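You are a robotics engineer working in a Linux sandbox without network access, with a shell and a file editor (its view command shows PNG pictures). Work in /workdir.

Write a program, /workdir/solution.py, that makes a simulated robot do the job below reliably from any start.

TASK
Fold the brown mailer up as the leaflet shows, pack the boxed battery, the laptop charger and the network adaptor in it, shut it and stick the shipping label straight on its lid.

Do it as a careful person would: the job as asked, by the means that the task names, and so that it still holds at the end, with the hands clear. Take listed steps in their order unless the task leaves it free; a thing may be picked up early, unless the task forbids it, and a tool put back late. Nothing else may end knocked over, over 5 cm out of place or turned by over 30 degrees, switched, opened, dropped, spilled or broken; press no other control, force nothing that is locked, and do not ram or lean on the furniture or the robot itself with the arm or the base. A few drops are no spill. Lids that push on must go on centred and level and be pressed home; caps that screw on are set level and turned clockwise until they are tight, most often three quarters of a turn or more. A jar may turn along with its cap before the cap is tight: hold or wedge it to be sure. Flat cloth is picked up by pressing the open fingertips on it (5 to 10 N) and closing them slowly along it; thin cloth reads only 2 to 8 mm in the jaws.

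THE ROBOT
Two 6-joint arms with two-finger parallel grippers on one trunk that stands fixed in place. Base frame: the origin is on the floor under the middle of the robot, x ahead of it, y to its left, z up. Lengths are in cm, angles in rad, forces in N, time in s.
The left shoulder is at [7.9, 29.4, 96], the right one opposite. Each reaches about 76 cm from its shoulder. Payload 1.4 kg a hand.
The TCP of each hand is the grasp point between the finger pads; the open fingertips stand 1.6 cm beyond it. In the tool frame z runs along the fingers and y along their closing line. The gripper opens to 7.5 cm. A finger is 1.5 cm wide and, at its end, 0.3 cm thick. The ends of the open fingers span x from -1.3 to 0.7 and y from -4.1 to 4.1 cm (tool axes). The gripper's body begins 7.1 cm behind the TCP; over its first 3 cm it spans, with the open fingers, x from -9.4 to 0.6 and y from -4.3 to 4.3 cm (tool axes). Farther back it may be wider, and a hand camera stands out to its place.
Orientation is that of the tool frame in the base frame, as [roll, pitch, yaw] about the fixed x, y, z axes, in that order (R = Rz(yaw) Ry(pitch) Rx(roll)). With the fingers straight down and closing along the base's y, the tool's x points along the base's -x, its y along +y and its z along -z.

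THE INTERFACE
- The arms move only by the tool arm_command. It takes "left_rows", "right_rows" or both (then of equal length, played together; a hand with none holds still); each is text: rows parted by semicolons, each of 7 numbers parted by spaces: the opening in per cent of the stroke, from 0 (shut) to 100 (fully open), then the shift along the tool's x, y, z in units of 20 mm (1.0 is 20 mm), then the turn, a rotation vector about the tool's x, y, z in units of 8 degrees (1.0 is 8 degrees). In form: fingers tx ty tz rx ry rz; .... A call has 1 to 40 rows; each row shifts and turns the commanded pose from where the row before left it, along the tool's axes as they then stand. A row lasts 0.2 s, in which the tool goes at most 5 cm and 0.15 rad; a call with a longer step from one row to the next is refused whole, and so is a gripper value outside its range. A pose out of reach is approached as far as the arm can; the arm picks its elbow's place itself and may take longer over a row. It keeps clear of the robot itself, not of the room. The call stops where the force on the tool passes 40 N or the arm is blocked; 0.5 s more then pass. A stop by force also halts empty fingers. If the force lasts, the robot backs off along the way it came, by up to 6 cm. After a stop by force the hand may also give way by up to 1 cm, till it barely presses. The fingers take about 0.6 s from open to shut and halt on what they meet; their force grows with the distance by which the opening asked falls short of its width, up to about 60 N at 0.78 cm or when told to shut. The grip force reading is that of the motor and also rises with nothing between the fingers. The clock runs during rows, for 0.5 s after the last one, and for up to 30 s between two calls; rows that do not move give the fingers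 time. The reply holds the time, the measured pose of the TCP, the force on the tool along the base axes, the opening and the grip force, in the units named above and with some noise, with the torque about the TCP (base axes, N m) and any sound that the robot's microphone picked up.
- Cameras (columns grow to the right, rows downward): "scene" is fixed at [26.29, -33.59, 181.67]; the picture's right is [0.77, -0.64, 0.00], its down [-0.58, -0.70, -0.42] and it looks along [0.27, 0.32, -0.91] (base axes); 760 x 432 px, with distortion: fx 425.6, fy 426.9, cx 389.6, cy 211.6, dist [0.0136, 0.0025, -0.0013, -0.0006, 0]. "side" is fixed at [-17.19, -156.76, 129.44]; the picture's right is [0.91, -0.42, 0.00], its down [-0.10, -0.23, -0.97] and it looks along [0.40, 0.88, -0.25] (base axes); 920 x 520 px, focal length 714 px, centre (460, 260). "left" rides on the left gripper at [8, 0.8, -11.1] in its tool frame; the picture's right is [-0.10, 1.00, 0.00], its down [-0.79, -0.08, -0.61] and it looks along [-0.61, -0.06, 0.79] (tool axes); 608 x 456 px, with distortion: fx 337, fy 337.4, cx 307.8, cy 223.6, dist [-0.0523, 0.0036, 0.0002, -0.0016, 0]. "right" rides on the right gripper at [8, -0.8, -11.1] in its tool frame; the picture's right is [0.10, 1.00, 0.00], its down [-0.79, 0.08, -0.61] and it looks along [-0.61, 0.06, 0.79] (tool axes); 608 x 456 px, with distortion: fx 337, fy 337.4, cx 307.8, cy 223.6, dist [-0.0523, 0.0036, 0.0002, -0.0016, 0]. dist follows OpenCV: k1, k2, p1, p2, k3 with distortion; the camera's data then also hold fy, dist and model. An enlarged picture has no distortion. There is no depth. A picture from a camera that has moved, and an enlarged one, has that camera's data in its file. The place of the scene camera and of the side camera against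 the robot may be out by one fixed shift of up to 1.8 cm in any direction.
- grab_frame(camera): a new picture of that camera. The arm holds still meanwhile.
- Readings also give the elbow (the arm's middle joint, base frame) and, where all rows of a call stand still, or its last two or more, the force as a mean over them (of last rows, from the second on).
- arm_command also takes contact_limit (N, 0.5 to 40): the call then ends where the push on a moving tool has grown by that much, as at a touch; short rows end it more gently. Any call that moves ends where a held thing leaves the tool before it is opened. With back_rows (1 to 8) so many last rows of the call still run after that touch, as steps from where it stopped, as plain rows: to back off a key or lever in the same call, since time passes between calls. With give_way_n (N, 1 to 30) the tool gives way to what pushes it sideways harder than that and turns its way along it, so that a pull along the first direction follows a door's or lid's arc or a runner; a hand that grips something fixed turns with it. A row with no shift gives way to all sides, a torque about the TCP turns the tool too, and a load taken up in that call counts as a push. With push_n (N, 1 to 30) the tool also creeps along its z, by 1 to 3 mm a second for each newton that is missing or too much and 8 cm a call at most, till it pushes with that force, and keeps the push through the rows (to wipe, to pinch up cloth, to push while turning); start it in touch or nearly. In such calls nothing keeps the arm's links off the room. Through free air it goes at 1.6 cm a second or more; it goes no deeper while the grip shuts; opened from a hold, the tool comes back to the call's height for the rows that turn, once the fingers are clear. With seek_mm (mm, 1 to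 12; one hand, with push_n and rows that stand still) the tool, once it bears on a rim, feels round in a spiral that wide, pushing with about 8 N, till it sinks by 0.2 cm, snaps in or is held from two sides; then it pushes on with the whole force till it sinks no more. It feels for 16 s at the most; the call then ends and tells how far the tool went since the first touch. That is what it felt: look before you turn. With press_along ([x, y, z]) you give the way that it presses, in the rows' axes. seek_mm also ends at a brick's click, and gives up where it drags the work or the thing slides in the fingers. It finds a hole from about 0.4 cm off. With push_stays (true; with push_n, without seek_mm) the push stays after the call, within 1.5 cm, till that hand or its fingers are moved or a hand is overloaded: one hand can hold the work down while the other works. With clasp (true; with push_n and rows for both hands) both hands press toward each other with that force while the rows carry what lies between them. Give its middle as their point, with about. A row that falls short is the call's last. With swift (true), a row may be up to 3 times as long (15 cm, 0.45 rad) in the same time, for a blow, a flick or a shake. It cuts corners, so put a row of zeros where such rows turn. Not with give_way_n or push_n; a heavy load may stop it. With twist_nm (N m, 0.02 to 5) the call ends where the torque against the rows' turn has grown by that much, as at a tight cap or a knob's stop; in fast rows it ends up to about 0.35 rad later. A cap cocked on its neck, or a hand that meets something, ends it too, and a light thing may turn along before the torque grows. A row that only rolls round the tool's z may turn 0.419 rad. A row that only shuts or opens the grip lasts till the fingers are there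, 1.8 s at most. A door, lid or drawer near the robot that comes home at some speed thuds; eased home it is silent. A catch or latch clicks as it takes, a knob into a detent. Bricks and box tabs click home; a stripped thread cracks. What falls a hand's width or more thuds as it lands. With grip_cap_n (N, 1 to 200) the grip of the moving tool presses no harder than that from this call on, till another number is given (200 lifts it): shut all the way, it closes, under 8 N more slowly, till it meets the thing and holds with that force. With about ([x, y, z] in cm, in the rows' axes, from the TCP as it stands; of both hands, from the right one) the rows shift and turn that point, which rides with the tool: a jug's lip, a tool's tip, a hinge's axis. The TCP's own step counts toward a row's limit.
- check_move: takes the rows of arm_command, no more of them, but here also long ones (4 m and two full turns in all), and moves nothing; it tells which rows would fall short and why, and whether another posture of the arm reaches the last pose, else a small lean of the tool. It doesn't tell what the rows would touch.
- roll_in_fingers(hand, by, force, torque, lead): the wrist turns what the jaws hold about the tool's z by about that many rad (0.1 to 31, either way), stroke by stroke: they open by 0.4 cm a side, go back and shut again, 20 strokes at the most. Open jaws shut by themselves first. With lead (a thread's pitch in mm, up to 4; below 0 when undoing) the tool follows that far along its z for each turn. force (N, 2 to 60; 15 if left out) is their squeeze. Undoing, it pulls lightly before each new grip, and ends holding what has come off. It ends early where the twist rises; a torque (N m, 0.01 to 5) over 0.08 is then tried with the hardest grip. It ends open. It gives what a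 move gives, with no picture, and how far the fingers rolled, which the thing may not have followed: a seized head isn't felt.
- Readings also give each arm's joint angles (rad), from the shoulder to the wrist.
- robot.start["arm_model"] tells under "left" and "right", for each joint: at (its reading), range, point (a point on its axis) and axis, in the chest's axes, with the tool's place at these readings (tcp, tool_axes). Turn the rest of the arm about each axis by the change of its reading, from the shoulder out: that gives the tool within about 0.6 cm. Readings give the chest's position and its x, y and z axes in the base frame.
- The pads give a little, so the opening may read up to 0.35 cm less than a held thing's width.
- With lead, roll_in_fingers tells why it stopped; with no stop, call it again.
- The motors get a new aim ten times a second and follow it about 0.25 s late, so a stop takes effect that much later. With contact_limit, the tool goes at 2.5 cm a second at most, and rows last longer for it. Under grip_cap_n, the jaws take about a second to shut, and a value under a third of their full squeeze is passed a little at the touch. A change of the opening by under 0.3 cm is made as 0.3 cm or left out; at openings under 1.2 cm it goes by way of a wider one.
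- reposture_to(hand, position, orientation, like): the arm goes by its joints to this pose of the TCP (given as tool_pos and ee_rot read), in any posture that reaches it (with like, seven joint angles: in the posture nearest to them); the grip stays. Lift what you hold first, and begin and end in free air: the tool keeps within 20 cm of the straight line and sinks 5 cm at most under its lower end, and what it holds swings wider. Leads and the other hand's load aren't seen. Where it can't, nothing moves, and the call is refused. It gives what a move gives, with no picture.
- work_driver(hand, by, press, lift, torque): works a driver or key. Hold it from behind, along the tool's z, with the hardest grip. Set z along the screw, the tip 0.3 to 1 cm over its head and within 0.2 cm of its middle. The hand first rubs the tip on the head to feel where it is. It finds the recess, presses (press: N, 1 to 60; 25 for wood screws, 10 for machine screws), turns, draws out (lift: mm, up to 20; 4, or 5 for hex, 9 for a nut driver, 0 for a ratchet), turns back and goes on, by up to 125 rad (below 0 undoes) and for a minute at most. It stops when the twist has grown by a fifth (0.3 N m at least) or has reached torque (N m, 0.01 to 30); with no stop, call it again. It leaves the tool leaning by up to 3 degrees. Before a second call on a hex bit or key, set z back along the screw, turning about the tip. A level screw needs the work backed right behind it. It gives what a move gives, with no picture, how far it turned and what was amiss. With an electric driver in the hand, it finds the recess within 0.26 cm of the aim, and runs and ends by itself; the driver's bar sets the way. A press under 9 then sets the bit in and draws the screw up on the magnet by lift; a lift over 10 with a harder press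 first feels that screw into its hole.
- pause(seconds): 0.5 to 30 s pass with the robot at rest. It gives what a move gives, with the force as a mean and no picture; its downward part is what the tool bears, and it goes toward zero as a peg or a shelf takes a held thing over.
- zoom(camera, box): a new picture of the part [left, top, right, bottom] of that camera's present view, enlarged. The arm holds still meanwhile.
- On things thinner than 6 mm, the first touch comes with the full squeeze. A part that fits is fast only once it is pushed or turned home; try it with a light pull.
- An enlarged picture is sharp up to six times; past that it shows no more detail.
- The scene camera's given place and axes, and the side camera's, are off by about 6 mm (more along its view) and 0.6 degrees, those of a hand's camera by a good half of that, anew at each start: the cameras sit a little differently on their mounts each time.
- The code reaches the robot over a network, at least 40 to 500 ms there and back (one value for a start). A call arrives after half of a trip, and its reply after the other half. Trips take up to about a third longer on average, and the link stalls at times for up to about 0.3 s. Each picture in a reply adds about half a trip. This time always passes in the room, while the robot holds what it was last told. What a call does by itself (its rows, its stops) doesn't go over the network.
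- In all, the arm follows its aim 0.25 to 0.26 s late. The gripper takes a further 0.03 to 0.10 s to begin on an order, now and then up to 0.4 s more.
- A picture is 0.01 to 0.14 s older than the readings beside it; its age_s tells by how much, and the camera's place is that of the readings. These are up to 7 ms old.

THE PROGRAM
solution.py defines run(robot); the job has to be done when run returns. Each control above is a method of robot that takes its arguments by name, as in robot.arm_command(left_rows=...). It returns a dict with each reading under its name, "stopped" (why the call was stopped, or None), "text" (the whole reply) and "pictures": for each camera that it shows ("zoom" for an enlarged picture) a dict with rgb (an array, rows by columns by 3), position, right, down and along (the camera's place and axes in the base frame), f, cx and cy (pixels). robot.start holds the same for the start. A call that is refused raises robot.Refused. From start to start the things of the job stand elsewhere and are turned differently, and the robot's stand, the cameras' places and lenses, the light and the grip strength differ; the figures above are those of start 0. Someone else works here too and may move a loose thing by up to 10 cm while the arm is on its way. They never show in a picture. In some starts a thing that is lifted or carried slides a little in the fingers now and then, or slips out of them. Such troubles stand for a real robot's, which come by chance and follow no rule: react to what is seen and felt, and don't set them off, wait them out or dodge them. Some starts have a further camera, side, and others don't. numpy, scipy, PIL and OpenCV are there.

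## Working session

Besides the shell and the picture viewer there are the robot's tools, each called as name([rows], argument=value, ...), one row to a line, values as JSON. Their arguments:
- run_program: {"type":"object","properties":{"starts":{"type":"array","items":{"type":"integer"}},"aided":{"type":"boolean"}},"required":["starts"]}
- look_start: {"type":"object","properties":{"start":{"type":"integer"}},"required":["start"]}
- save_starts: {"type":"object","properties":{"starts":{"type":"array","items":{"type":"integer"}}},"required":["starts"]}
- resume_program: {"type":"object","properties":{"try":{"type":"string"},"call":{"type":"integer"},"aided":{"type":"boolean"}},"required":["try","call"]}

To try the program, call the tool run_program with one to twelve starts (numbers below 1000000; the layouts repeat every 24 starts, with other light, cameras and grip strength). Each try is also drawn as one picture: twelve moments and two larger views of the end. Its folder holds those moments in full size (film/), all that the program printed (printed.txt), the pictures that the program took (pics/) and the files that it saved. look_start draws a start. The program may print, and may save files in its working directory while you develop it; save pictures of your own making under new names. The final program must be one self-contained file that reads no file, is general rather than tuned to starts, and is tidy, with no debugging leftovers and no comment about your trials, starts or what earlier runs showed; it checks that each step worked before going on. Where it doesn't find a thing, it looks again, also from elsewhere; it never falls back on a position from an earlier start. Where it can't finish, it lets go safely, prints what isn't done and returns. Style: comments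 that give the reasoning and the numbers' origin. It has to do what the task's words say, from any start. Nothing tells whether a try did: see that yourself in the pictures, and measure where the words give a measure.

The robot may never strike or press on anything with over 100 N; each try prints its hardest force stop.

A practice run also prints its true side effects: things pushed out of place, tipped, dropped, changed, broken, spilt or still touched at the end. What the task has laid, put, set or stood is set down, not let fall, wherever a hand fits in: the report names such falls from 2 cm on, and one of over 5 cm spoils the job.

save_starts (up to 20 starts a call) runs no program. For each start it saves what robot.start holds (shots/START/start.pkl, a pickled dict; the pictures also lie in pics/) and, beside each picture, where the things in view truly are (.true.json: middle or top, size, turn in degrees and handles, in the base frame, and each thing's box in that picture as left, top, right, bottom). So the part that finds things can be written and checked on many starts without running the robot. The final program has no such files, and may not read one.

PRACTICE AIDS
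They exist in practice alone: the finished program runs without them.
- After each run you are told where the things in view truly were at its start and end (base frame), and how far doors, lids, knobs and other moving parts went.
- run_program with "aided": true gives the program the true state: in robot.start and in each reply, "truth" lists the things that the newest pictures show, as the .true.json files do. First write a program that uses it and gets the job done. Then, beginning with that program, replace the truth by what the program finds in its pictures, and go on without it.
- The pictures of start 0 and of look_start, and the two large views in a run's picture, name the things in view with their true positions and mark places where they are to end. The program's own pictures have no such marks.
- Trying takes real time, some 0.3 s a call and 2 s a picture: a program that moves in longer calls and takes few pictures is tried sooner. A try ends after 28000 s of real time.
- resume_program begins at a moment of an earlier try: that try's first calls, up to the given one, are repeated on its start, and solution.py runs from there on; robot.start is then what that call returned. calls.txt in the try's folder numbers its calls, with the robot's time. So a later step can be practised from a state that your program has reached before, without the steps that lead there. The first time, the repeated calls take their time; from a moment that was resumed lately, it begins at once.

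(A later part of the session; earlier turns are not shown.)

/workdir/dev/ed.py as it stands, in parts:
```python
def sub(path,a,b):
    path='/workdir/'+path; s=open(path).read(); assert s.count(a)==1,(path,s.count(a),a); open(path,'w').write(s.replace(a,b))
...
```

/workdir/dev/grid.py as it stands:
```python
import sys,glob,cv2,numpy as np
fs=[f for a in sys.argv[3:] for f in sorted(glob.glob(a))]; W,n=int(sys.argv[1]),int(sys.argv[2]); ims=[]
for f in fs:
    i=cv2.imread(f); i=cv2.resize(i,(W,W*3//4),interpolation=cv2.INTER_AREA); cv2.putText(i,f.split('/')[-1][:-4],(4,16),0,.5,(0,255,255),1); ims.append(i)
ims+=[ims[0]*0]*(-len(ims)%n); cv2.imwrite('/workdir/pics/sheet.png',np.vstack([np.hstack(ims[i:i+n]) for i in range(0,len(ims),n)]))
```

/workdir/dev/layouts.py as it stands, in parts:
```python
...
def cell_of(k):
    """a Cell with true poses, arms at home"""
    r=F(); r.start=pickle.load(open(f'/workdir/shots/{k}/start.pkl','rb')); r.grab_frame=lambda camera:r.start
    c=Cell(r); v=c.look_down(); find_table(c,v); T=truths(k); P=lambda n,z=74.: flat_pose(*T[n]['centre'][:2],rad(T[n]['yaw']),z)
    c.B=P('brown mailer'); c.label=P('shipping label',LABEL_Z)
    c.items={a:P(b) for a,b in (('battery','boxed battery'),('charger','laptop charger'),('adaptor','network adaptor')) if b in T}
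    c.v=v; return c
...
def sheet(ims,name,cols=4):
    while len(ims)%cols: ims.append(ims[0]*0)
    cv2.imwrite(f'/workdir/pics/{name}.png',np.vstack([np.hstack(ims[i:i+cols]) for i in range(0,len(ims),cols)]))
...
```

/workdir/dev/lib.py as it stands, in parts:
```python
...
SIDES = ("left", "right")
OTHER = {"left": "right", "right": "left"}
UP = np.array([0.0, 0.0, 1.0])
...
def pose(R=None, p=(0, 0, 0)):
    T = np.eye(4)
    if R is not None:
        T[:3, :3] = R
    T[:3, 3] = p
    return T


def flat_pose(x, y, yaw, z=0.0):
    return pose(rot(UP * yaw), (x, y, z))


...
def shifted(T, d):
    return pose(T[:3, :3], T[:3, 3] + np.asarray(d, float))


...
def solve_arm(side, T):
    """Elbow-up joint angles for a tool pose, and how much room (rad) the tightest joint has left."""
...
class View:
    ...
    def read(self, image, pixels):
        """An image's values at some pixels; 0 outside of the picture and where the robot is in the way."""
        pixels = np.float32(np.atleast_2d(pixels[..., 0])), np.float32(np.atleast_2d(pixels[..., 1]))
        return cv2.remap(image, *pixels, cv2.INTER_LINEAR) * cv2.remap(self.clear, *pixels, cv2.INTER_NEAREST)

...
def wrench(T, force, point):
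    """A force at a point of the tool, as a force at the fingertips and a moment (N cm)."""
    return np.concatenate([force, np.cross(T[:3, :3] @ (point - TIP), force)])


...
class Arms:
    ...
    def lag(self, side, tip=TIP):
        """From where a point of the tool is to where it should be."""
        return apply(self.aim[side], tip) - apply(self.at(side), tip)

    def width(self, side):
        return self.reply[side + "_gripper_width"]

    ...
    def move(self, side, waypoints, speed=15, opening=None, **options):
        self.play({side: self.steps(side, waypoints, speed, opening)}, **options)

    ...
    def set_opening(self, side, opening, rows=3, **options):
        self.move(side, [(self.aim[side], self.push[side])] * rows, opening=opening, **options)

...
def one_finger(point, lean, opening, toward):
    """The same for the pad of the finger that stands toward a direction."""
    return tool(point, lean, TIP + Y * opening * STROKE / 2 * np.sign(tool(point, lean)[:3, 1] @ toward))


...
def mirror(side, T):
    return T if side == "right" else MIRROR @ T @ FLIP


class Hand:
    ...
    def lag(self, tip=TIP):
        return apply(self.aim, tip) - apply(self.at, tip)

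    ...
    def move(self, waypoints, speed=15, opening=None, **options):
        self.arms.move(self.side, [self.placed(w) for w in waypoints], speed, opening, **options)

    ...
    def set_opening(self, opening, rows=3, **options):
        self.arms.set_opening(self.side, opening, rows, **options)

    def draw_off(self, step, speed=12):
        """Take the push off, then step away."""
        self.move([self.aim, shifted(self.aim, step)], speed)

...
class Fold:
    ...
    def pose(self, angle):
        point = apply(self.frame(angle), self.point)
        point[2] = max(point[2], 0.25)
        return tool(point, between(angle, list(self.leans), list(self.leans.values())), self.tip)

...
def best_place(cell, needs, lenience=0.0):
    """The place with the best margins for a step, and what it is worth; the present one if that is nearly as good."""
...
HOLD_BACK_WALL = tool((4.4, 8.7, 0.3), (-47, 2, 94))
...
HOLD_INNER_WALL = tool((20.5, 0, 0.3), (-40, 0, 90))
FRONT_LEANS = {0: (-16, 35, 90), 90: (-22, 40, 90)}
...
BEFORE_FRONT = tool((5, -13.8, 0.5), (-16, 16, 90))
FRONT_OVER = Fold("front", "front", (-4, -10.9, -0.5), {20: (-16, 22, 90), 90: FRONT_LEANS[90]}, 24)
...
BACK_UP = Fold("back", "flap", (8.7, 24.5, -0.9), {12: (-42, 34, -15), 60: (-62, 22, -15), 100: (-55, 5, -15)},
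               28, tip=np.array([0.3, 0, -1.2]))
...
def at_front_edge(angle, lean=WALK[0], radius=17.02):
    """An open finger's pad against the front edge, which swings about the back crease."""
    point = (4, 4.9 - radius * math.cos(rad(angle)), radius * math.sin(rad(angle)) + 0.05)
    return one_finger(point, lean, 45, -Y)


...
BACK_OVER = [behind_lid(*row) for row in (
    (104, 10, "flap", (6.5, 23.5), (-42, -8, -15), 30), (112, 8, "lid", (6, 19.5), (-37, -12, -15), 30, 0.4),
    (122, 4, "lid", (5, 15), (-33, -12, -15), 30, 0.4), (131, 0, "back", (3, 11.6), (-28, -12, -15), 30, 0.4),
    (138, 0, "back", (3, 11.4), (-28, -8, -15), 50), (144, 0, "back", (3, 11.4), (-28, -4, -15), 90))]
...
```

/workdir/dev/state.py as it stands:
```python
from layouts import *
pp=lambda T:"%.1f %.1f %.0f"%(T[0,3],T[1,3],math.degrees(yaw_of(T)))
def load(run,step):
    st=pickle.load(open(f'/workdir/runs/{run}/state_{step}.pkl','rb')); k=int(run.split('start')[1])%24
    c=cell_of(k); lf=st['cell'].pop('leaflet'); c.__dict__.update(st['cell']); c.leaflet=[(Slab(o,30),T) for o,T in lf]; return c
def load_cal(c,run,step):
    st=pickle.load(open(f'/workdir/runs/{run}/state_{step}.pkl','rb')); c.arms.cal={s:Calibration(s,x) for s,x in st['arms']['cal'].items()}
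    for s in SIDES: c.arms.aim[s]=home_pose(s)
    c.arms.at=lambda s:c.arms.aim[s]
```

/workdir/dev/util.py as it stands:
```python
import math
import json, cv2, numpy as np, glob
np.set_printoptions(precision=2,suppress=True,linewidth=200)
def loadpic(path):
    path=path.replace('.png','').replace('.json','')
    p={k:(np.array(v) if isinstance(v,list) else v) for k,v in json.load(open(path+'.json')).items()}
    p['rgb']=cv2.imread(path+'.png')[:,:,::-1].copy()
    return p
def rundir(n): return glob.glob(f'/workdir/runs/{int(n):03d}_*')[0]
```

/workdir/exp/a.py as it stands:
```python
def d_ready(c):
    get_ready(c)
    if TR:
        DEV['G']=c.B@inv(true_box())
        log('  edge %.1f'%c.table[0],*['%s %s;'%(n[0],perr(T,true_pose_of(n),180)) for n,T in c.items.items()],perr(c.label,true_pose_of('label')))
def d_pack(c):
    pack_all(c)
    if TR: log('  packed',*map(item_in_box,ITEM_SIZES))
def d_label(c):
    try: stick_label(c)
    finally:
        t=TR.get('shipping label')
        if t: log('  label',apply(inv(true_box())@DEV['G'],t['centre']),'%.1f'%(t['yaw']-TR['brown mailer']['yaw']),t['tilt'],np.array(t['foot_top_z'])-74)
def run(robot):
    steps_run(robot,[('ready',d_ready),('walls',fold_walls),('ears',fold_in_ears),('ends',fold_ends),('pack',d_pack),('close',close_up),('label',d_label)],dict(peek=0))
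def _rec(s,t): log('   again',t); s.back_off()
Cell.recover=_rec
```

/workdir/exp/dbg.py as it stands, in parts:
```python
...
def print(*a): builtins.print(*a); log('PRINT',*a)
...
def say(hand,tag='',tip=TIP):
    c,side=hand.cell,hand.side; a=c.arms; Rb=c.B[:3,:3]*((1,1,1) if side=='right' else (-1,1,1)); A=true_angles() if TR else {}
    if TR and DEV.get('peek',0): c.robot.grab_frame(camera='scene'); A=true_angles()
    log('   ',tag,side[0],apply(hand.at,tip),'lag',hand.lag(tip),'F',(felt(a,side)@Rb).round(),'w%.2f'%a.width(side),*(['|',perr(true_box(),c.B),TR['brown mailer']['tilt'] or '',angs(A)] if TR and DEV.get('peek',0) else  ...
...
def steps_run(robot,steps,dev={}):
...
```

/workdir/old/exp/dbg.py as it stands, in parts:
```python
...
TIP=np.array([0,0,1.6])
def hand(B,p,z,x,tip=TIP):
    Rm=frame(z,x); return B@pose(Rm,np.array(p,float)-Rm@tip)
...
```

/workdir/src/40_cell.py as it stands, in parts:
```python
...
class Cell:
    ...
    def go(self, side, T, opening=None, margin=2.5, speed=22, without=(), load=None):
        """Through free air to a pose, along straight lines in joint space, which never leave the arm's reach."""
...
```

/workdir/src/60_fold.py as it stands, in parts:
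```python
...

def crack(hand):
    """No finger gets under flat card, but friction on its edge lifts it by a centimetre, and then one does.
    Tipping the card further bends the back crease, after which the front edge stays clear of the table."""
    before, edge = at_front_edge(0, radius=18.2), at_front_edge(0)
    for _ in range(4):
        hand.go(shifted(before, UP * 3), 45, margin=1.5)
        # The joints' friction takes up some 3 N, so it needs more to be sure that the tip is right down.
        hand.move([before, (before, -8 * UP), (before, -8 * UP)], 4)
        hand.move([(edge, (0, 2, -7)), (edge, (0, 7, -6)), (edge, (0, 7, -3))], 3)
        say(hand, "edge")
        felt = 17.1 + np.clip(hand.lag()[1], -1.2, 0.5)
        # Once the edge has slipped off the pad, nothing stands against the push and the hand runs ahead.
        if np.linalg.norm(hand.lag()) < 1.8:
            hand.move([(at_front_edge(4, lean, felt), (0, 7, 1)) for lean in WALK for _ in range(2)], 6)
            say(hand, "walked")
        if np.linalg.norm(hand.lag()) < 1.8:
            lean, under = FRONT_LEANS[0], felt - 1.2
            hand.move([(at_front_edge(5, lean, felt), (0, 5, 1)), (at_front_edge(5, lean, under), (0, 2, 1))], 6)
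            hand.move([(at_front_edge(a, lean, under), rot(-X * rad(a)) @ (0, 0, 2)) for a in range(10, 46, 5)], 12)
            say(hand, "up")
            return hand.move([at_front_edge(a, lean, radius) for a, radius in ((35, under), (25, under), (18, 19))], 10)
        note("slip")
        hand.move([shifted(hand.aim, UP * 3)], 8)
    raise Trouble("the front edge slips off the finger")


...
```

```bash
cd /workdir; cat dev/layouts.py | head -40; cat > /tmp/t1.py <<'E'
from state import *
import lib; lib.note=lambda *a:0
def span(pitch,y=-4.62,x=9,tx=0): return one_finger((x,y,0.3),(tx,pitch,90),100,Y)
for x,tx,p in ((9,0,-30),(9,0,-38),(7,-12,-35),(5,-15,-35),(9,-12,-35),(5,0,-35)):
  print(x,tx,p)
  for side in SIDES:
    row=[]
    for bx in (36,38,40,42,44):
        B=flat_pose(bx,0,-math.pi/2,74)
        row.append('%.1f'%(15*solve_arm(side,B@mirror(side,span(p,x=x,tx=tx)))[1]))
    print('  ',side,row)
E
dev/py /tmp/t1.py
```

```text
from util import *; from lib import *; import pickle
def truths(k):
    T={}
    for c in ('scene','side','left','right'):
        for t in json.load(open(f'/workdir/shots/{k}/pics/000_{c}.true.json'))['things']: T.setdefault(t['name'],t)
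    return T
class F: pass
def cell_of(k):
    """a Cell with true poses, arms at home"""
    r=F(); r.start=pickle.load(open(f'/workdir/shots/{k}/start.pkl','rb')); r.grab_frame=lambda camera:r.start
    c=Cell(r); v=c.look_down(); find_table(c,v); T=truths(k); P=lambda n,z=74.: flat_pose(*T[n]['centre'][:2],rad(T[n]['yaw']),z)
    c.B=P('brown mailer'); c.label=P('shipping label',LABEL_Z)
    c.items={a:P(b) for a,b in (('battery','boxed battery'),('charger','laptop charger'),('adaptor','network adaptor')) if b in T}
    c.v=v; return c
S=3.0
px=lambda P: np.round(np.stack([(66-P[...,1])*S,(100-P[...,0])*S],-1)).astype(np.int32)
def canvas(c,k):
    im=np.full((int(92*S),int(132*S),3),255,np.uint8); x0,x1,y0,y1=c.table
    cv2.fillConvexPoly(im,px(np.array([(x0,y0),(x1,y0),(x1,y1),(x0,y1)])),(235,215,195))
    for x in range(20,100,10): cv2.line(im,tuple(px(np.array([x,66]))),tuple(px(np.array([x,-66]))),(200,200,200),1)
    for y in range(-60,61,20): cv2.line(im,tuple(px(np.array([0,y]))),tuple(px(np.array([100,y]))),(200,200,200),1)
    for s in SIDES: cv2.circle(im,tuple(px(SHOULDER[s])),int(49*S),(0,160,0),1)
    cv2.putText(im,str(k),(5,20),0,.7,(0,0,0),2); return im
def draw(im,parts,col,fill=True):
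    for s,T in parts:
        o=px(apply(T,np.c_[s.outline,np.zeros(len(s.outline))]))
        cv2.fillConvexPoly(im,o,col) if fill else cv2.polylines(im,[o],True,col,1)
def scene(c,k):
    im=canvas(c,k); draw(im,mailer_parts(c.B,{}),(90,150,200)); draw(im,c.leaflet,(160,160,160)); draw(im,feeder_parts(c.label)[:1],(40,40,40)); draw(im,feeder_parts(c.label)[1:],(255,255,255))
    for n,T in c.items.items(): draw(im,item_parts(n,T),{'battery':(255,80,0),'charger':(0,0,0),'adaptor':(0,0,255)}[n])
    return im
def sheet(ims,name,cols=4):
    while len(ims)%cols: ims.append(ims[0]*0)
    cv2.imwrite(f'/workdir/pics/{name}.png',np.vstack([np.hstack(ims[i:i+cols]) for i in range(0,len(ims),cols)]))
if __name__=='__main__':
    sheet([scene(cell_of(k),k) for k in range(24)],'lay')
9 0 -30
   left ['5.6', '4.7', '3.7', '2.6', '1.2']
   right ['5.6', '4.7', '3.7', '2.6', '1.2']
9 0 -38
   left ['2.7', '1.6', '0.3', '-1.2', '-3.5']
   right ['2.7', '1.6', '0.3', '-1.2', '-3.5']
7 -12 -35
   left ['5.7', '4.7', '3.5', '2.2', '0.7']
   right ['5.7', '4.7', '3.5', '2.2', '0.7']
5 -15 -35
   left ['6.1', '5.0', '3.8', '2.4', '0.8']
   right ['6.1', '5.0', '3.8', '2.4', '0.8']
9 -12 -35
   left ['5.9', '4.9', '3.8', '2.6', '1.2']
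   right ['5.9', '4.9', '3.8', '2.6', '1.2']
5 0 -35
   left ['2.8', '1.6', '0.2', '-1.6', '-5.2']
   right ['2.8', '1.6', '0.2', '-1.6', '-5.2']
```

```bash
cd /workdir; cat > /tmp/t1.py <<'E'
from state import *
import lib; lib.note=lambda *a:0
def span(pitch,y=-4.62,x=9,tx=0): return one_finger((x,y,0.3),(tx,pitch,90),100,Y)
def needs(side):
    return ([(side, T) for T in (span(4), span(-30), at_front_edge(0,FRONT_LEANS[0],18.2), BEFORE_FRONT, HOLD_INNER_WALL)]
            + [(OTHER[side], T) for T in (HOLD_BACK_WALL, shifted(BACK_UP.pose(10), X * 4.5), BACK_UP.pose(35),
                                          shifted(FRONT_OVER.pose(17), (0, -2, 1)), BACK_OVER[-1][0])])
for k in range(24):
    c=cell_of(k); o=[]
    for f in (wall_needs,needs):
        r={s:best_place(c,f(s)) for s in SIDES}; s=max(r,key=lambda s:r[s][1]); B=r[s][0]
        o.append('%s %s %.1f'%(s[0],pp(B),r[s][1]))
    print(k,'edge %.0f'%c.table[0],pp(c.B),'|',' | '.join(o),'| room',['%.1f'%(15*solve_arm(s,B@mirror(s,span(p)))[1]) for p in (4,-30,-36)],flush=True)
E
time dev/py /tmp/t1.py
```

```text
0 edge 29 46.5 -0.7 -62 | r 39.0 0.0 -89 3.0 | r 39.0 0.0 -75 2.4 | room ['14.6', '2.5', '-0.3']
1 edge 25 47.5 -4.1 -110 | l 40.5 0.0 -89 3.0 | l 40.5 2.5 -96 2.8 | room ['14.6', '3.3', '0.7']
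2 edge 30 40.6 6.5 -86 | l 39.0 2.5 -89 2.9 | r 40.5 0.0 -89 2.5 | room ['15.7', '3.3', '0.7']
3 edge 30 42.4 2.2 -100 | l 39.0 0.0 -89 3.0 | l 40.5 0.0 -96 2.6 | room ['15.8', '2.7', '-0.1']
4 edge 31 45.3 2.2 -81 | r 40.5 0.0 -89 3.0 | r 40.5 -2.5 -82 2.9 | room ['14.6', '3.1', '0.5']
5 edge 29 43.8 1.0 -82 | l 39.0 0.0 -89 3.0 | l 39.0 0.0 -103 2.3 | room ['14.9', '2.7', '-0.1']
6 edge 35 43.8 8.6 -87 | l 42.0 0.0 -89 3.0 | r 42.0 -2.5 -89 2.9 | room ['15.6', '3.1', '0.4']
7 edge 35 47.3 6.5 -113 | r 42.0 0.0 -89 3.0 | r 42.0 -2.5 -89 2.9 | room ['15.6', '3.1', '0.4']
8 edge 19 31.4 4.0 -106 | l 39.0 2.5 -82 1.0 | l 39.0 2.5 -82 0.9 | room ['14.6', '5.8', '3.6']
9 edge 25 45.6 6.7 -110 | l 40.5 0.0 -89 3.0 | l 40.5 2.5 -96 2.8 | room ['14.6', '3.3', '0.7']
10 edge 25 38.1 -4.1 -88 | r 42.0 0.0 -82 2.9 | r 40.5 -2.5 -82 2.5 | room ['14.6', '3.1', '0.5']
11 edge 21 40.3 -12.5 32 | l 39.0 0.0 -89 3.0 | l 40.5 2.5 -96 2.6 | room ['14.6', '3.3', '0.7']
12 edge 33 52.2 8.5 109 | l 40.5 0.0 -89 3.0 | r 42.0 -2.5 -89 2.9 | room ['15.6', '3.1', '0.4']
13 edge 25 37.6 -9.6 -78 | l 40.5 -2.5 -103 2.9 | l 39.0 0.0 -103 2.3 | room ['14.9', '2.7', '-0.1']
14 edge 25 47.6 2.0 -120 | r 40.5 0.0 -89 3.0 | r 40.5 -2.5 -82 2.9 | room ['14.6', '3.1', '0.5']
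15 edge 25 50.8 15.6 54 | l 42.0 5.0 -96 2.9 | l 42.0 5.0 -96 2.9 | room ['14.4', '3.1', '0.4']
16 edge 26 39.0 -3.7 -78 | l 42.0 -2.5 -96 2.9 | l 40.5 2.5 -103 2.4 | room ['14.0', '2.6', '-0.2']
17 edge 25 46.3 11.0 -131 | l 40.5 7.5 -89 2.8 | l 40.5 5.0 -96 2.6 | room ['13.5', '3.8', '1.3']
18 edge 20 46.4 -21.0 -16 | l 40.5 0.0 -103 2.9 | l 39.0 0.0 -103 2.3 | room ['14.9', '2.7', '-0.1']
19 edge 26 49.2 0.9 122 | r 40.5 0.0 -75 2.5 | l 40.5 2.5 -103 2.4 | room ['14.0', '2.6', '-0.2']
20 edge 26 36.9 -7.4 -110 | l 43.5 0.0 -103 2.6 | l 40.5 2.5 -103 2.4 | room ['14.0', '2.6', '-0.2']
21 edge 37 43.4 -4.5 -93 | l 45.0 5.0 -96 2.8 | l 45.0 7.5 -96 1.7 | room ['13.5', '1.9', '-1.1']
22 edge 20 36.0 -4.2 -111 | l 40.5 -2.5 -103 2.5 | l 39.0 -2.5 -103 1.7 | room ['15.7', '1.9', '-1.1']
23 edge 24 36.4 -7.2 -80 | l 40.5 0.0 -89 3.0 | l 40.5 2.5 -96 2.8 | room ['14.6', '3.3', '0.7']
real	1m5.686s
user	1m4.175s
sys	0m0.322s
```

```bash
cd /workdir; cp -r src old/src_ctx24a; cat > /tmp/e.py <<'E'
from ed import *
sub('src/60_fold.py','''def crack(hand):
''','''def across_front(pitch, y=-4.62, push=(0, 0, 0)):
    """The open fingers span the front wall. The far one stands just behind the crease, and the push goes through it."""
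    T = one_finger((9, y, 0.3), (0, pitch, 90), 100, Y)
    return T, wrench(T, np.array(push, float), TIP - 3.9 * Y)


def bend_front(hand):
    """Squeezed lightly between its edge and a fingertip that is pressed on the bottom, the front wall follows
    the hand as it tips. From 30 degrees it springs back to about 6, which leaves its edge 0.7 cm off the table."""
    edge = shifted(across_front(5)[0], -0.1 * UP)
    before = shifted(edge, -1.1 * Y)
    hand.go(shifted(before, UP * 3), 100, margin=1.5)
    hand.move([before, (before, -8 * UP), (before, -8 * UP)], 4)
    hand.move([(edge, (0, 2, -7)), (edge, (0, 7, -6)), (edge, (0, 7, -6))], 3)
    say(hand, "span")
    y = -4.62 - np.clip(hand.lag()[1], -1, 1)
    hand.move([(across_front(2.3, y)[0], (0, 6, -12)), across_front(2.3, y, (0, 5, -18))], 3)
    hand.set_opening(0, 4, grip_cap_n=6)
    say(hand, "grip")
    # The wall is 7.2 cm high; fingers that read much less have slid over it.
    if hand.arms.width(hand.side) > 6.6:
        hand.move([across_front(pitch, y, (0, 0, -18)) for pitch in (*range(2, -31, -4), -30, -30)], 3)
        say(hand, "bent")
        hand.move([across_front(pitch, y, (0, 0, -18)) for pitch in range(-26, -5, 4)], 6)
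    hand.set_opening(100, 3, grip_cap_n=200)
    hand.draw_off(UP * 4)


def crack(hand):
''')
sub('src/60_fold.py','''        hand.move([shifted(hand.aim, UP * 3)], 8)
    raise''','''        hand.move([shifted(hand.aim, UP * 3)], 8)
        bend_front(hand)
    raise''')
E
cd dev; PYTHONPATH=. python3 /tmp/e.py; cd ..; cat > exp/w.py <<'E'
def run(robot):
    steps_run(robot,[('ready',d_ready),('walls',fold_walls)],dict(peek=1))
E
python3 build.py exp/dbg.py exp/trk.py exp/a.py exp/w.py; cat src/40_cell.py
```

```text
# ---------------------------------------------------------------------------
# The work cell: what is known to lie where, looking at it, and getting round it
# ---------------------------------------------------------------------------
def home_pose(side, y=36):
    """High up in front of the arm's own shoulder, where it hides little of the table."""
    return pose(frame([0.2, 0, -1], [-1, 0, 0]), (27, y if side == "left" else -y, 97))


class Cell:
    def __init__(self, robot):
        self.robot, self.arms = robot, Arms(robot)
        self.rng = np.random.default_rng(0)
        self.tints = {camera: [] for camera in ("scene", *SIDES)}
        self.overhead = View(robot.start["pictures"]["scene"], self.tints["scene"])
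        self.overhead_error = np.zeros(6)
        self.table = (20.0, 90.0, -60.0, 60.0)  # least and greatest x and y
        self.B, self.angles = None, dict.fromkeys(CREASES, 0.0)
        self.locked = {}  # the angles of creases that can't move any more
        self.items, self.label, self.leaflet = {}, None, []
        self.packed = []
        self.pinching, self.pinched = None, None  # the hand that holds the mailer, and by which panel
        self.holding = None  # the hand that carries an item
        self.needs = []  # pairs of a side and a pose at the mailer that the present step calls for

    # ----- pictures -----
    def overhead_pose(self, given, error):
        return shifted(about(given[:3, 3], error[:3]), error[3:]) @ given

    def mask_robot(self, view, own=None):
        for side in SIDES:
            view.hide(self.arms.balls(side) + (0, 0, 0, 0.1 if side == own else 0.8))
        if own:
            view.clear[max(0, round(view.c[1] + 0.31 * view.f[1])):] = 0  # the gripper's rails
        return view

    def look_down(self, points=None):
        """A picture from the scene camera, enlarged to these points."""
        if points is None:
            picture = self.robot.grab_frame(camera="scene")["pictures"]["scene"]
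        else:
            pixels = self.overhead.project(points, self.overhead_pose(self.overhead.T, self.overhead_error))
            low = np.clip(pixels.min(0) - 8, 0, self.overhead.size - 40)
            high = np.clip(pixels.max(0) + 8, low + 40, self.overhead.size)
            picture = self.robot.zoom(camera="scene", box=[*low.tolist(), *high.tolist()])["pictures"]["zoom"]
        view = View(picture, self.tints["scene"])
        view.given, view.whole = view.T, points is None
        view.T = self.overhead_pose(view.given, self.overhead_error)
        return self.mask_robot(view)

    def look_from(self, side):
        """A picture from a hand's camera, once the arm has come to rest."""
        self.arms.wait(0.5)
        view = View(self.robot.grab_frame(camera=side)["pictures"][side], self.tints[side])
        view.given, view.reading, view.whole = view.T, self.arms.reading(side), False
        view.T = self.arms.cal[side].camera_pose(view.reading, view.given)
        return self.mask_robot(view, side)

    def peer(self, side, eye, target):
        """A hand's picture of a point from about this place, or None if the arm can't get there."""
        gap, best = self.clearance(side, 0), (1.5, None)
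        for roll in np.radians(np.arange(0, 360, 20)):
            # What the fingers leave free of the picture lies 24 degrees off their direction.
            R = frame(target - eye, UP) @ rot(UP * roll) @ rot([0, rad(24), 0])
            T = pose(R, eye - R @ (8, 0, -11.1))
            q, room = self.arms.cal[side].solve(T)
            worth = min(15 * room, gap(q) - 2, 4) + 0.3 * abs(math.cos(roll))
            if room > 0.1 and worth > best[0]:
                best = (worth, T)
        if best[1] is not None:
            self.go(side, best[1], 0, margin=3, speed=25)
            return self.look_from(side)

    # ----- keeping clear -----
    def fixtures(self):
        return self.leaflet + ([] if self.label is None else feeder_parts(self.label))

    def obstacles(self, without=()):
        parts = self.fixtures() + [(FEEDER, pose())]  # a stand-in on the floor, so that there is always one
        if "label" in without:
            parts = [part for part in parts if part[0] is not LABEL]
        if self.B is not None and "mailer" not in without:
            parts += mailer_parts(self.B, self.angles)
        return planes_of(parts + [p for name, T in self.items.items() if name not in without for p in item_parts(name, T)])

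    def clearance(self, side, opening, without=(), load=None, working=False):
        """A function that tells how far the arm stays from everything, given its joint angles.
        At work the fingertips may touch the table, gaps near them count for more, and the other arm is left out."""
        planes, other = self.obstacles(without), self.arms.balls(OTHER[side])
        hand = np.vstack([hand_balls(side, opening)] + ([] if load is None else [load]))
        from_tips = np.linalg.norm(np.abs(hand[:, :3] - TIP) - (0, opening * STROKE / 2, 0), axis=1)
        from_tips = np.pad(from_tips, (0, len(WRIST) + len(WRIST_LINK) + len(FOREARM)), constant_values=99)
        weight = 1 / np.clip(from_tips / 8, 0.3, 1) if working else 1

        def gap(q):
            balls = arm_balls(side, q, hand)
            _, y, z, r = balls.T
            table = z - r - TABLE_Z + 9 * working * (from_tips < 2)
            # Walls and furniture may stand right beside the table.
            room = 6 + min((y - r).min() - self.table[2], self.table[3] - (y + r).max())
            return min((np.minimum(gaps(balls, planes), table) * weight).min(), gap_to_trunk(balls) + 1, room,
                       np.inf if working else gap_between(np.vstack([balls, upper_arm(side, q)]), other) - 2)
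        return gap

    def rater(self, side, opening, without=()):
        """A function that rates working poses by their least margin (cm; 1 rad to a joint's end counts as 15)."""
        gap = self.clearance(side, opening, without, working=True)

        def rate(poses):
            solved = [self.arms.cal[side].solve(T) for T in poses]
            room = 15 * min(room for _, room in solved)
            return room if room < 0 else min(room, *(gap(q) for q, _ in solved))
        return rate

    def go(self, side, T, opening=None, margin=2.5, speed=22, without=(), load=None):
        """Through free air to a pose, along straight lines in joint space, which never leave the arm's reach."""
        opening = self.arms.opening[side] if opening is None else opening
        gap, start = self.clearance(side, opening, without, load), self.arms.aim[side]
        ends = [solve_arm(side, E)[0] for E in (start, T)]
        if solve_arm(side, T)[1] < 0:
            raise Trouble("the %s hand can't reach its work" % side)
        tight = [gap(q) for q in ends]

        def free(q):
            # Close to either end the way may be as narrow as that end is.
            return gap(q) > min(wanted, *(g - 0.3 + 0.15 * np.linalg.norm((q - e) * LEVERS) for g, e in zip(tight, ends)))

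        def line(a, b, step):
            return np.linspace(a, b, math.ceil(np.linalg.norm((b - a) * LEVERS) / step) + 1)[1:]

        nodes, usable = [], []
        for E, d in itertools.product((start, T), (3, 7, 14)):
            for way in (UP, -E[:3, 2], UP - E[:3, 2], (-1, 0, 1), (0, 1 if side == "left" else -1, 0.5)):
                nodes.append(solve_arm(side, shifted(E, unit(way) * d))[0])
        nodes.append(solve_arm(side, home_pose(side))[0])
        for wanted, extra in ((margin, 0), (margin, 80), (0.9, 80)):
            nodes += [q + self.rng.normal(0, 8, 6) / LEVERS for q in self.rng.choice(ends + usable, extra)]
            usable = [q for q in nodes if solve_arm(side, chain(side, q)[-1])[1] > 0.1 and free(q)]
            route = cheapest_route(ends + usable, LEVERS, lambda a, b: all(map(free, line(a, b, 1.5))))
            if route:
                break
        else:
            raise Trouble("the %s hand finds no free way" % side)
        waypoints = []
        for a, b in zip(route, route[1:]):
            # The arm cuts corners, so it rests for a row at each.
            waypoints += [chain(side, q)[-1] for q in (*line(a, b, speed * 0.19), b)]
        self.arms.move(side, waypoints + [T], speed, opening, carrying=load is not None)
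        if np.linalg.norm(self.arms.lag(side)) > 3:
            self.arms.relax(side)
            raise Halted("the %s hand did not get where it was sent" % side)

    def go_home(self, side):
        if np.linalg.norm(self.arms.aim[side] - home_pose(side)) > 0.1:
            self.go(side, home_pose(side), speed=25)

    def back_off(self):
        """After trouble: let go of everything, and draw both hands out along their fingers and away.
        The hand that holds the mailer goes last, since sprung card may cling to the other one."""
        order, self.pinching = sorted(SIDES, key=lambda side: side == self.pinching), None
        for side in order:
            for _ in range(3):
                try:
                    if self.holding == side:
                        self.holding, T = None, self.arms.aim[side]
                        if self.arms.width(side) > 1:
                            down = UP * (TABLE_Z + 0.7 - apply(T, TIP)[2])
                            self.arms.move(side, [shifted(T, down)], 3, contact_limit=12)
                    if self.arms.aim[side][2, 3] < TABLE_Z + 21:
                        self.arms.move(side, [self.arms.at(side)], 6)
                        if self.arms.width(side) > 0.15:
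                            self.arms.set_opening(side, min(self.arms.width(side) / STROKE + 15, 100))
                        T = self.arms.aim[side]
                        self.arms.move(side, [shifted(T, -T[:3, 2] * 3), shifted(T, UP * 2 - T[:3, 2] * 8)], 6)
                    self.go_home(side)
                    break
                except Trouble:
                    continue
        self.angles["bottom"] = max(self.angles["back"], 0) * self.lid_lies_flat()

    def recover(self, trouble):
        print("Setback: %s." % trouble)
        self.back_off()

    def lid_lies_flat(self):
        """Let go, the mailer rests on its lid, the heavier half, until the back wall stands at some 45 degrees."""
        return self.angles["back"] < 45
```

```bash
cd /workdir; ls runs/155_start87; ls runs/155_start87/pics | wc -l; grep -n -i "click" runs/155_start87/calls.txt | head; head -3 runs/155_start87/calls.txt | cut -c1-200; ls runs/155_start87/pics | grep png | tr '\n' ' ' | cut -c1-4000
```

```text
calls.txt
film
film.png
pics
printed.txt
solution.py
338
1 2.6 s arm_command
2 6.7 s arm_command
3 7.1 s grab_frame
000_left.png 000_right.png 000_scene.png 000_side.png 004_scene.png 005_zoom.png 009_left.png 013_left.png 017_left.png 021_left.png 025_left.png 029_left.png 033_left.png 037_left.png 043_right.png 047_right.png 051_right.png 055_right.png 059_right.png 063_right.png 067_right.png 070_right.png 073_zoom.png 077_scene.png 081_left.png 085_left.png 097_zoom.png 100_left.png 105_left.png 116_zoom.png 135_zoom.png 151_zoom.png 184_zoom.png 187_right.png 191_right.png 202_zoom.png 206_right.png 209_right.png 219_zoom.png 222_right.png 226_right.png 242_zoom.png 245_left.png 249_left.png 256_zoom.png 259_left.png 264_right.png 268_right.png 272_right.png 282_zoom.png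 289_zoom.png 295_zoom.png 298_left.png 302_right.png 315_zoom.png 319_left.png 322_left.png 328_zoom.png 331_left.png 336_right.png 344_zoom.png 349_zoom.png 353_left.png 357_right.png 370_zoom.png 373_right.png 376_right.png 382_zoom.png 386_left.png 390_right.png 403_zoom.png 406_right.png 409_right.png 413_zoom.png 425_zoom.png 428_right.png 431_right.png 437_zoom.png 440_left.png 445_right.png 461_zoom.png 464_left.png 468_left.png 493_zoom.png 496_left.png 499_left.png 505_zoom.png 508_left.png 512_right.png 532_zoom.png 535_right.png 538_right.png 545_zoom.png 548_left.png 552_right.png 565_zoom.png 568_right.png 571_right.png 578_zoom.png 581_left.png 585_right.png 587_zoom.png 590_left.png 595_left.png 605_zoom.png 609_left.png 613_right.png 615_zoom.png 618_scene.png 619_zoom.png 620_zoom.png 623_scene.png 626_left.png 631_left.png 637_zoom.png 641_right.png 648_zoom.png 649_zoom.png 652_left.png 657_left.png 663_zoom.png 666_right.png 675_zoom.png 676_zoom.png 679_right.png 683_right.png 689_zoom.png 692_left.png 701_zoom.png 708_zoom.png 713_zoom.png 716_left.png 720_right.png 729_zoom.png 732_left.png 736_right.png 738_zoom.png 741_left.png 745_right.png 753_zoom.png 758_zoom.png 761_left.png 766_right.png 768_zoom.png 771_left.png 775_right.png 777_zoom.png 780_left.png 784_right.png 792_zoom.png 797_zoom.png 800_left.png 804_right.png 813_zoom.png 816_left.png 820_right.png 822_zoom.png 825_left.png 829_right.png 837_zoom.png 842_zoom.png 845_left.png 850_right.png 852_zoom.png 855_left.png 859_right.png 861_zoom.png 864_left.png 868_right.png 
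```

```bash
cd /workdir; P=runs/155_start87/pics; python3 dev/grid.py 400 4 $P/496_left.png $P/499_left.png $P/508_left.png $P/512_right.png $P/532_zoom.png $P/535_right.png $P/538_right.png $P/545_zoom.png $P/548_left.png $P/552_right.png $P/565_zoom.png $P/568_right.png $P/571_right.png $P/578_zoom.png $P/581_left.png $P/585_right.png
```

```text
(no output)
```

View /workdir/pics/sheet.png

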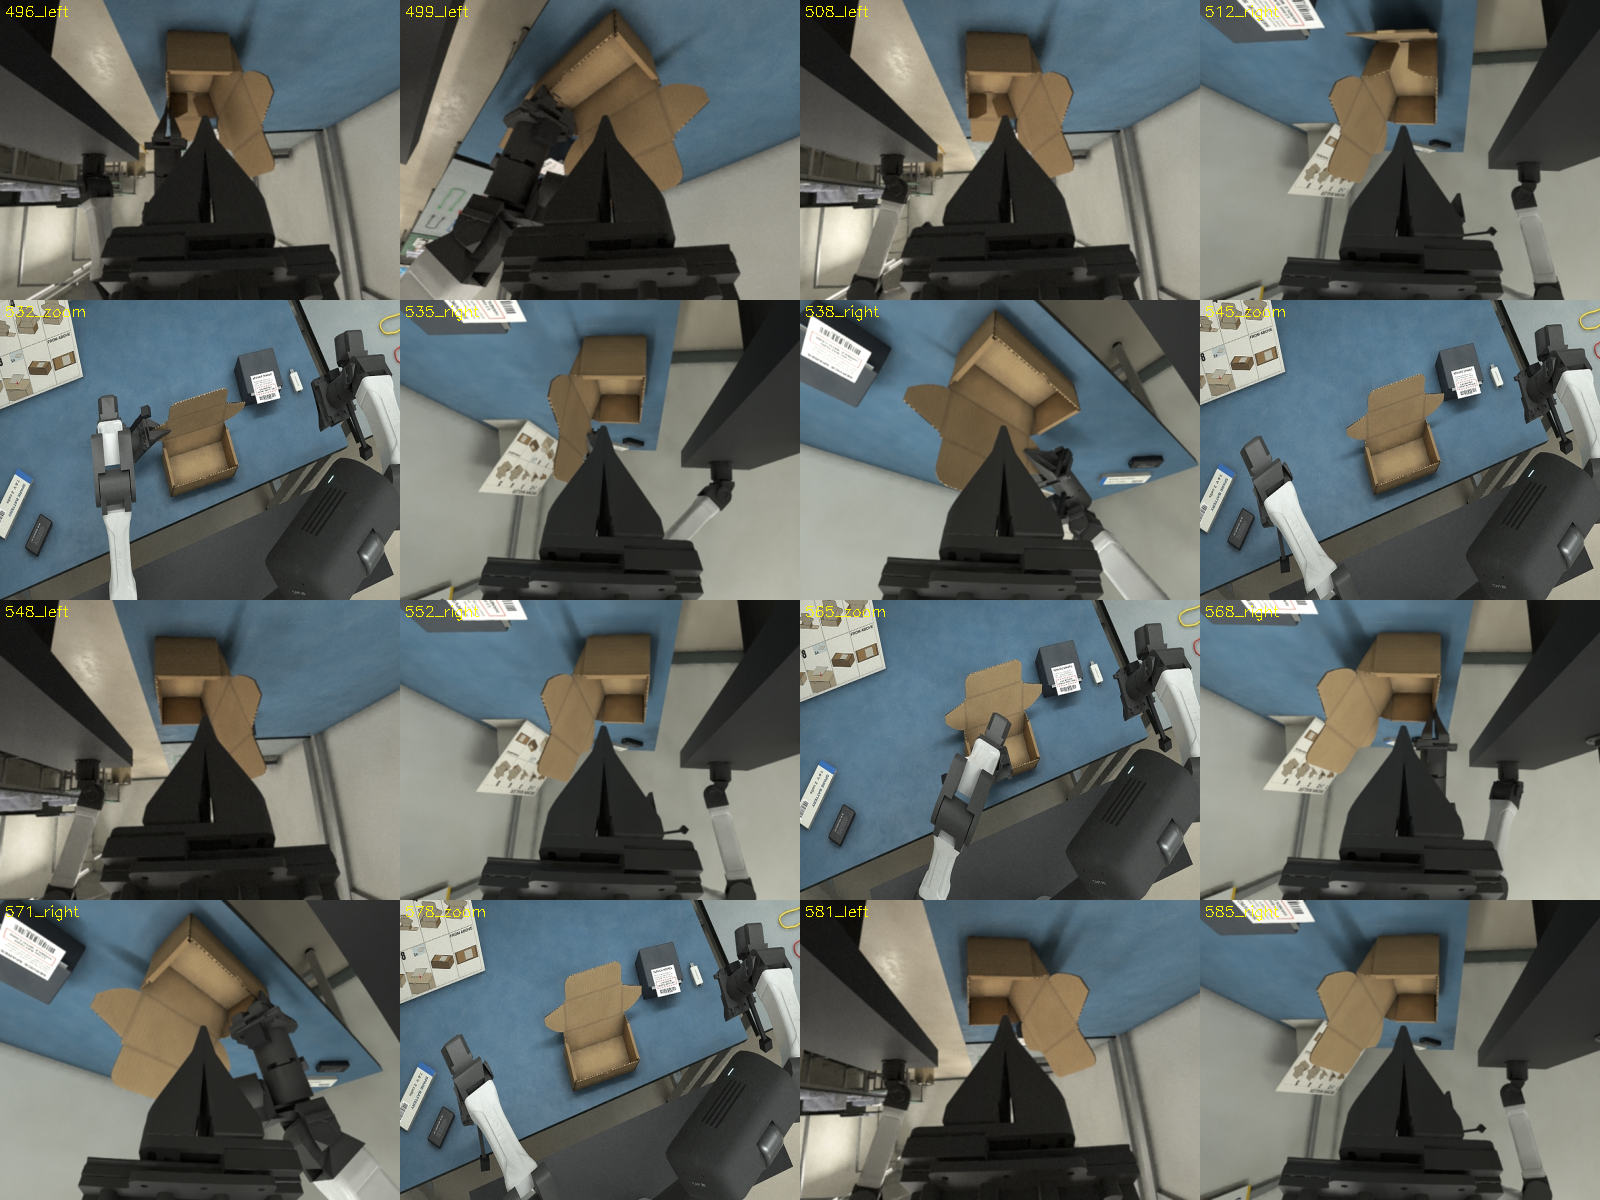

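```bash
cd /workdir; cat > /tmp/t2.py <<'E'
import pickle,glob,re,os
for d in sorted(glob.glob('/workdir/runs/1[3-5]*_start*')):
    f=d+'/state_ends.pkl'
    if not os.path.exists(f): continue
    out=[]
    n=pickle.load(open(f,'rb'))['n']
    log=open(d+'/log.txt').read()
    clicks=[int(m) for m in re.findall(r'(\d+) heard[^\n]*click',log)]
    for g in sorted(glob.glob(d+'/ins_*.pkl')):
        k=int(g[-8:-4])
        if clicks and clicks[0]-45<k<n+45:
            s=pickle.load(open(g,'rb')); out.append('%s%.0f%s'%('|'*sum(c<k for c in clicks),s['A'].get('back',-1),('p' if s['pinching'] else '')+('*' if k>n else '')))
    print(os.path.basename(d),' '.join(out))
E
python3 /tmp/t2.py | tail -45
```

```text
131_start11 74 74p |88p |88p |88 ||89p ||89p* ||89p* ||89*
131_start7 79 78p |88p |88 ||89p ||89p* ||89* ||89* ||89*
133_start6 77p |88p |88 ||89p ||89p* ||89*
134_start1 78 77p |88p |88p |88 |88 ||89p ||89p* ||89*
135_start13 75p |76p |76 |76p |77 |88p |88 ||89p ||89* ||89p*
144_start10 85p |88 |88 ||89p ||89p* ||89*
144_start12 75 75p |87p |88 ||89p ||89p* ||89*
144_start16 76 75p |88p |88p |88 |88p |88p ||89p ||89p* ||89*
144_start19 76 75p |88p |88 ||89p ||89p* ||89*
144_start2 77 74p |88p |88 ||89p ||89p* ||89*
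153_start26 77 73p |88p |88 ||89p ||89p* ||89*
153_start33 77 75p |88p |88 ||89p ||89p* ||89*
153_start39 77 74p |88p |88 ||89p ||89p* ||89*
153_start41 75 74p |87p |87p |88 ||89p ||89p* ||89p* ||89*
153_start42 76p 76p |87p |88p |88 ||89p ||89p* ||89p* ||89*
153_start44 76p |88p |88 ||89p ||89p* ||89*
153_start45 83 83 |87p |87 ||89p ||89p* ||89*
153_start46 76p |88p |88p |88 ||89p ||89p* ||89*
153_start47 83 83 |88p |88 ||89p ||89p* ||89p* ||89*
154_start24 74p |88p |88 ||89p ||89p* ||89*
154_start25 76p |88p |88 ||89p ||89p* ||89*
154_start27 77p |88p |88 ||89p ||89p* ||89*
154_start28 76p |88p |88 ||89p ||89p* ||89* ||89*
154_start29 76 75p |88p |88 ||89p ||89p* ||89* ||89* ||89*
154_start30 83 82p |88p |88 ||89p ||89p* ||89*
154_start40 76p 85p |88p |88 ||89p ||89p* ||89* ||89* ||89*
154_start56 80 79p 79 |88 |88 |88p ||89p ||89p* ||89* ||89*
154_start59 77p 76p |88p |88p |89 ||89p ||89p* ||89*
154_start63 73 73p 73p |87p |87p |87 ||89p ||89p* ||89*
154_start67 76 75p |88p |88 ||89p ||89p* ||89* ||89*
154_start70 83 83 |88p |88p |88 ||89p ||89p* ||89*
```

```bash
cd /workdir; python3 - <<'E'
import cv2,numpy as np
P='runs/155_start87/pics/'
def crop(n,x0,y0,w,h,s=3.2):
    im=cv2.imread(P+n+'.png')[y0:y0+h,x0:x0+w]; im=cv2.resize(im,(int(w*s),int(h*s)),interpolation=cv2.INTER_CUBIC); im=np.clip((im/255.)**.75*255,0,255).astype(np.uint8); cv2.putText(im,n,(5,25),0,.8,(0,255,255),2); return im
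a=[crop('499_left',200,0,240,200,2.2),crop('508_left',220,20,240,200,2.2),crop('538_right',190,0,240,200,2.2)]
b=[crop('552_right',190,20,240,200,2.2),crop('571_right',170,0,240,200,2.2),crop('581_left',220,20,240,200,2.2)]
cv2.imwrite('pics/sheet.png',np.vstack([np.hstack(a),np.hstack(b)]))
E
```

```text
(no output)
```

View /workdir/pics/sheet.png

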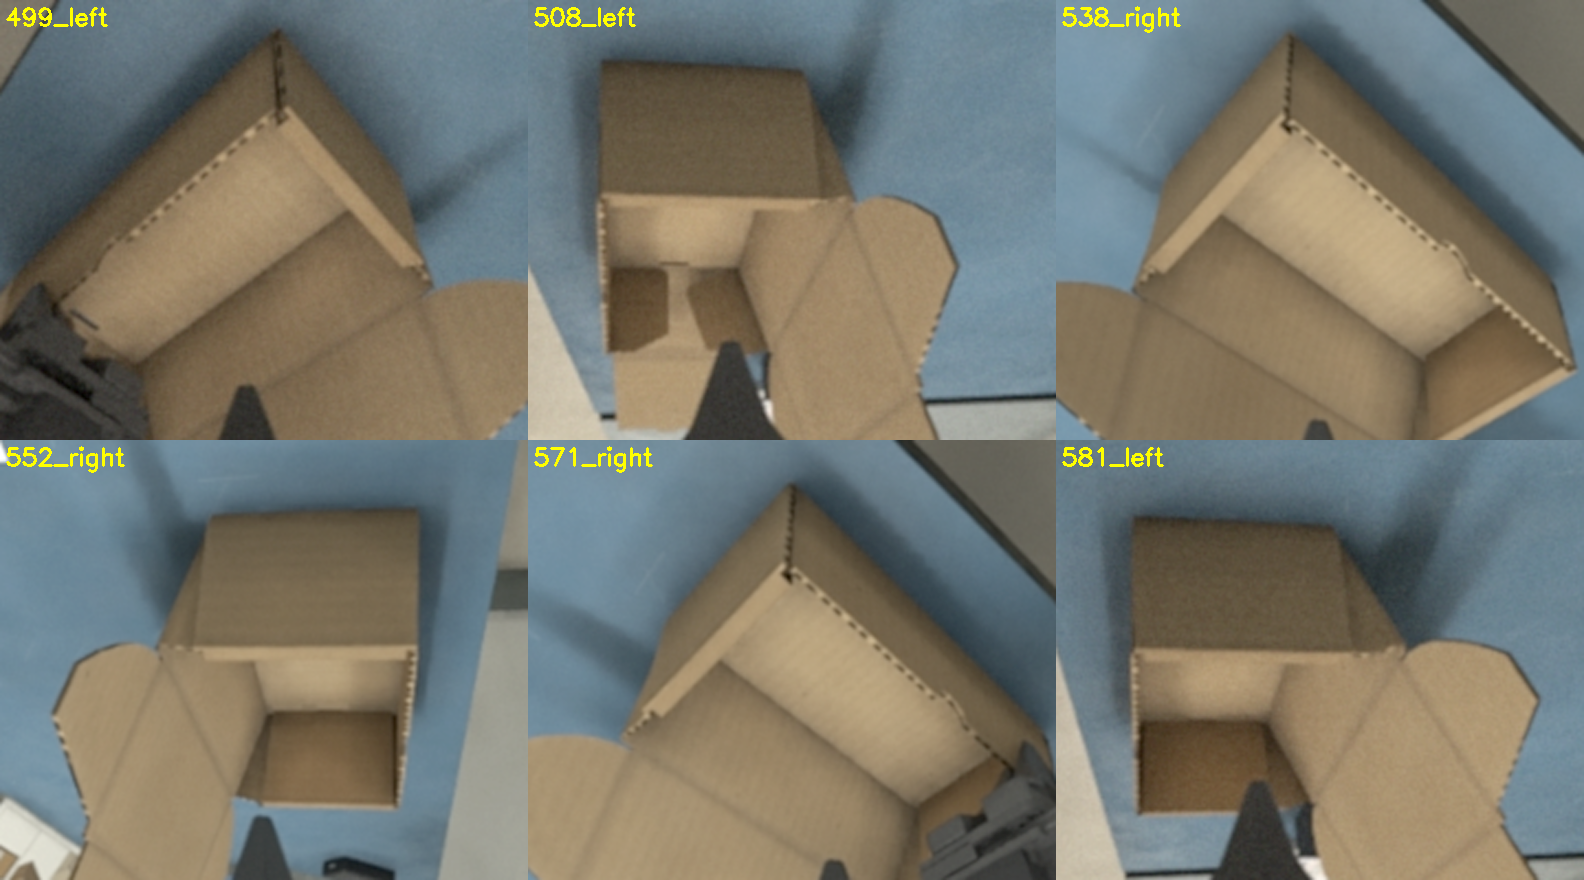

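```bash
cd /workdir; cat build.py; diff <(python3 - <<'E'
import glob
print(''.join(open(f).read() for f in sorted(glob.glob('/workdir/old/src_ctx22a/*.py'))))
E
) old/solution_run155.py | grep -v -E 'say\(|note\(|audit' | grep '^[<>]' | head -20; cat runs/155_start87/pics/000_left.json | head -c 400; echo; for s in 86 25 32 33 56; do d=$(ls -d runs/*_start$s | tail -1); python3 -c "
import json,os
f='$d/pics/000_left.json'
print('$d',json.load(open(f)) if os.path.exists(f) else None)" | cut -c1-150; done
```

```text
import sys,glob,base64,pickle,zlib,ast,re
txt=''.join(open(p).read() for p in sorted(glob.glob('/workdir/src/*.py')))
open('/workdir/dev/lib.py','w').write(txt)
DEBUG={'say','note','audit','audit_item','audit_label'}
def strip(txt):
    def dbg(n):
        if isinstance(n,ast.Expr):
            v=n.value.elt if isinstance(n.value,ast.ListComp) else n.value
            return isinstance(v,ast.Call) and isinstance(v.func,ast.Name) and v.func.id in DEBUG
        return isinstance(n,ast.If) and not n.orelse and all(map(dbg,n.body))
    lines=txt.split('\n'); drop=set()
    for n in ast.walk(ast.parse(txt)):
        if dbg(n): drop|=set(range(n.lineno-1,n.end_lineno))
    lines=[l for i,l in enumerate(lines) if i not in drop]
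    for n in ast.walk(ast.parse('\n'.join(lines))):
        if isinstance(n,ast.ExceptHandler) and n.name and not any(isinstance(m,ast.Name) and m.id==n.name for m in ast.walk(n)):
            lines[n.lineno-1]=lines[n.lineno-1].replace(' as '+n.name,'')
    return '\n'.join(lines)
if len(sys.argv)==1: txt=strip(txt)
for e in sys.argv[1:]:
    if ':' in e:
        r,s=e.split(':'); r,*k=r.split('.'); d=glob.glob('/workdir/runs/%03d_start%s'%(int(r),k[0] if k else '*'))[0]; b=open(f'{d}/state_{s}.pkl','rb').read()
        txt+='\nRESUME[%r]=%r\n'%(e,base64.b64encode(zlib.compress(b))); print('resume',d.split('/')[-1],'call',pickle.loads(b)['n'])
    else: txt+='\n\n'+open(e).read()
open('/workdir/solution.py','w').write(txt); compile(txt,'s','exec')
> """Fold a roll-end mailer as its leaflet shows, pack three items in it, shut it and label it.
> 
> The arms are soft and their readings are some degrees off, so they and the scene camera are first calibrated on the
> flat blank. From then on a model of the mailer, with one angle for each crease, is fitted to pictures after every
> step: it tells whether the step worked, where the hands have to go next, and what they must keep clear of.
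> """
< # Arm kinematics: robot.start["arm_model"] turned back to zero readings. The
< # left arm's joints 1, 5 and 6 count the other way round; here both arms use
< # the right arm's signs, and joint 5 is counted from its middle.
> # Arm kinematics: the figures of robot.start["arm_model"], turned back to zero
> # readings. Joint angles are always worked out from the tool's pose, so both
> # arms can share the right arm's signs; joint 5 is counted from its middle.
< def fit_outline(views, model, stuff, x, sigma, reaches, prior=None):
> def fit_outline(views, model, stuff, x, sigma, reaches):
<     x, sigma = np.array(x, float), np.array(sigma, float)
<     prior = x if prior is None else prior
>     x = prior = np.array(x, float)
>     sigma = np.array(sigma, float)
<             # The robot trims rows that come near its own body. A little of that does no harm to the soft arm's work.
>             # The robot trims rows that come near its own body. A little of that does no harm to the soft arm's work,
{"position": [28.01, 30.99, 106.58], "right": [0.0959, 0.9954, -0.0063], "down": [0.7898, -0.0723, 0.6091], "along": [0.6059, -0.0634, -0.7931], "f": 337.0, "cx": 307.8, "cy": 223.6, "fy": 337.4, "dist": [-0.0523, 0.0036, 0.0002, -0.0016, 0], "model": "radial", "age_s": 0.105}
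runs/167_start86 None
runs/156_start25 {'position': [23.47, 11.85, 108.78], 'right': [0.0934, 0.9956, -0.005], 'down': [0.7886, -0.0709, 0.6109], 'along': [0.6079, -0.061, 
runs/153_start32 {'position': [20.76, 17.83, 110.7], 'right': [0.0959, 0.9953, -0.0041], 'down': [0.7831, -0.0729, 0.6177], 'along': [0.6146, -0.0624,
runs/153_start33 {'position': [26.17, 20.69, 106.54], 'right': [0.0951, 0.9954, 0.0013], 'down': [0.7841, -0.0757, 0.616], 'along': [0.6133, -0.0576, 
runs/154_start56 {'position': [22.61, 14.18, 106.61], 'right': [0.0978, 0.9952, -0.0067], 'down': [0.7827, -0.0728, 0.618], 'along': [0.6146, -0.0657,
```

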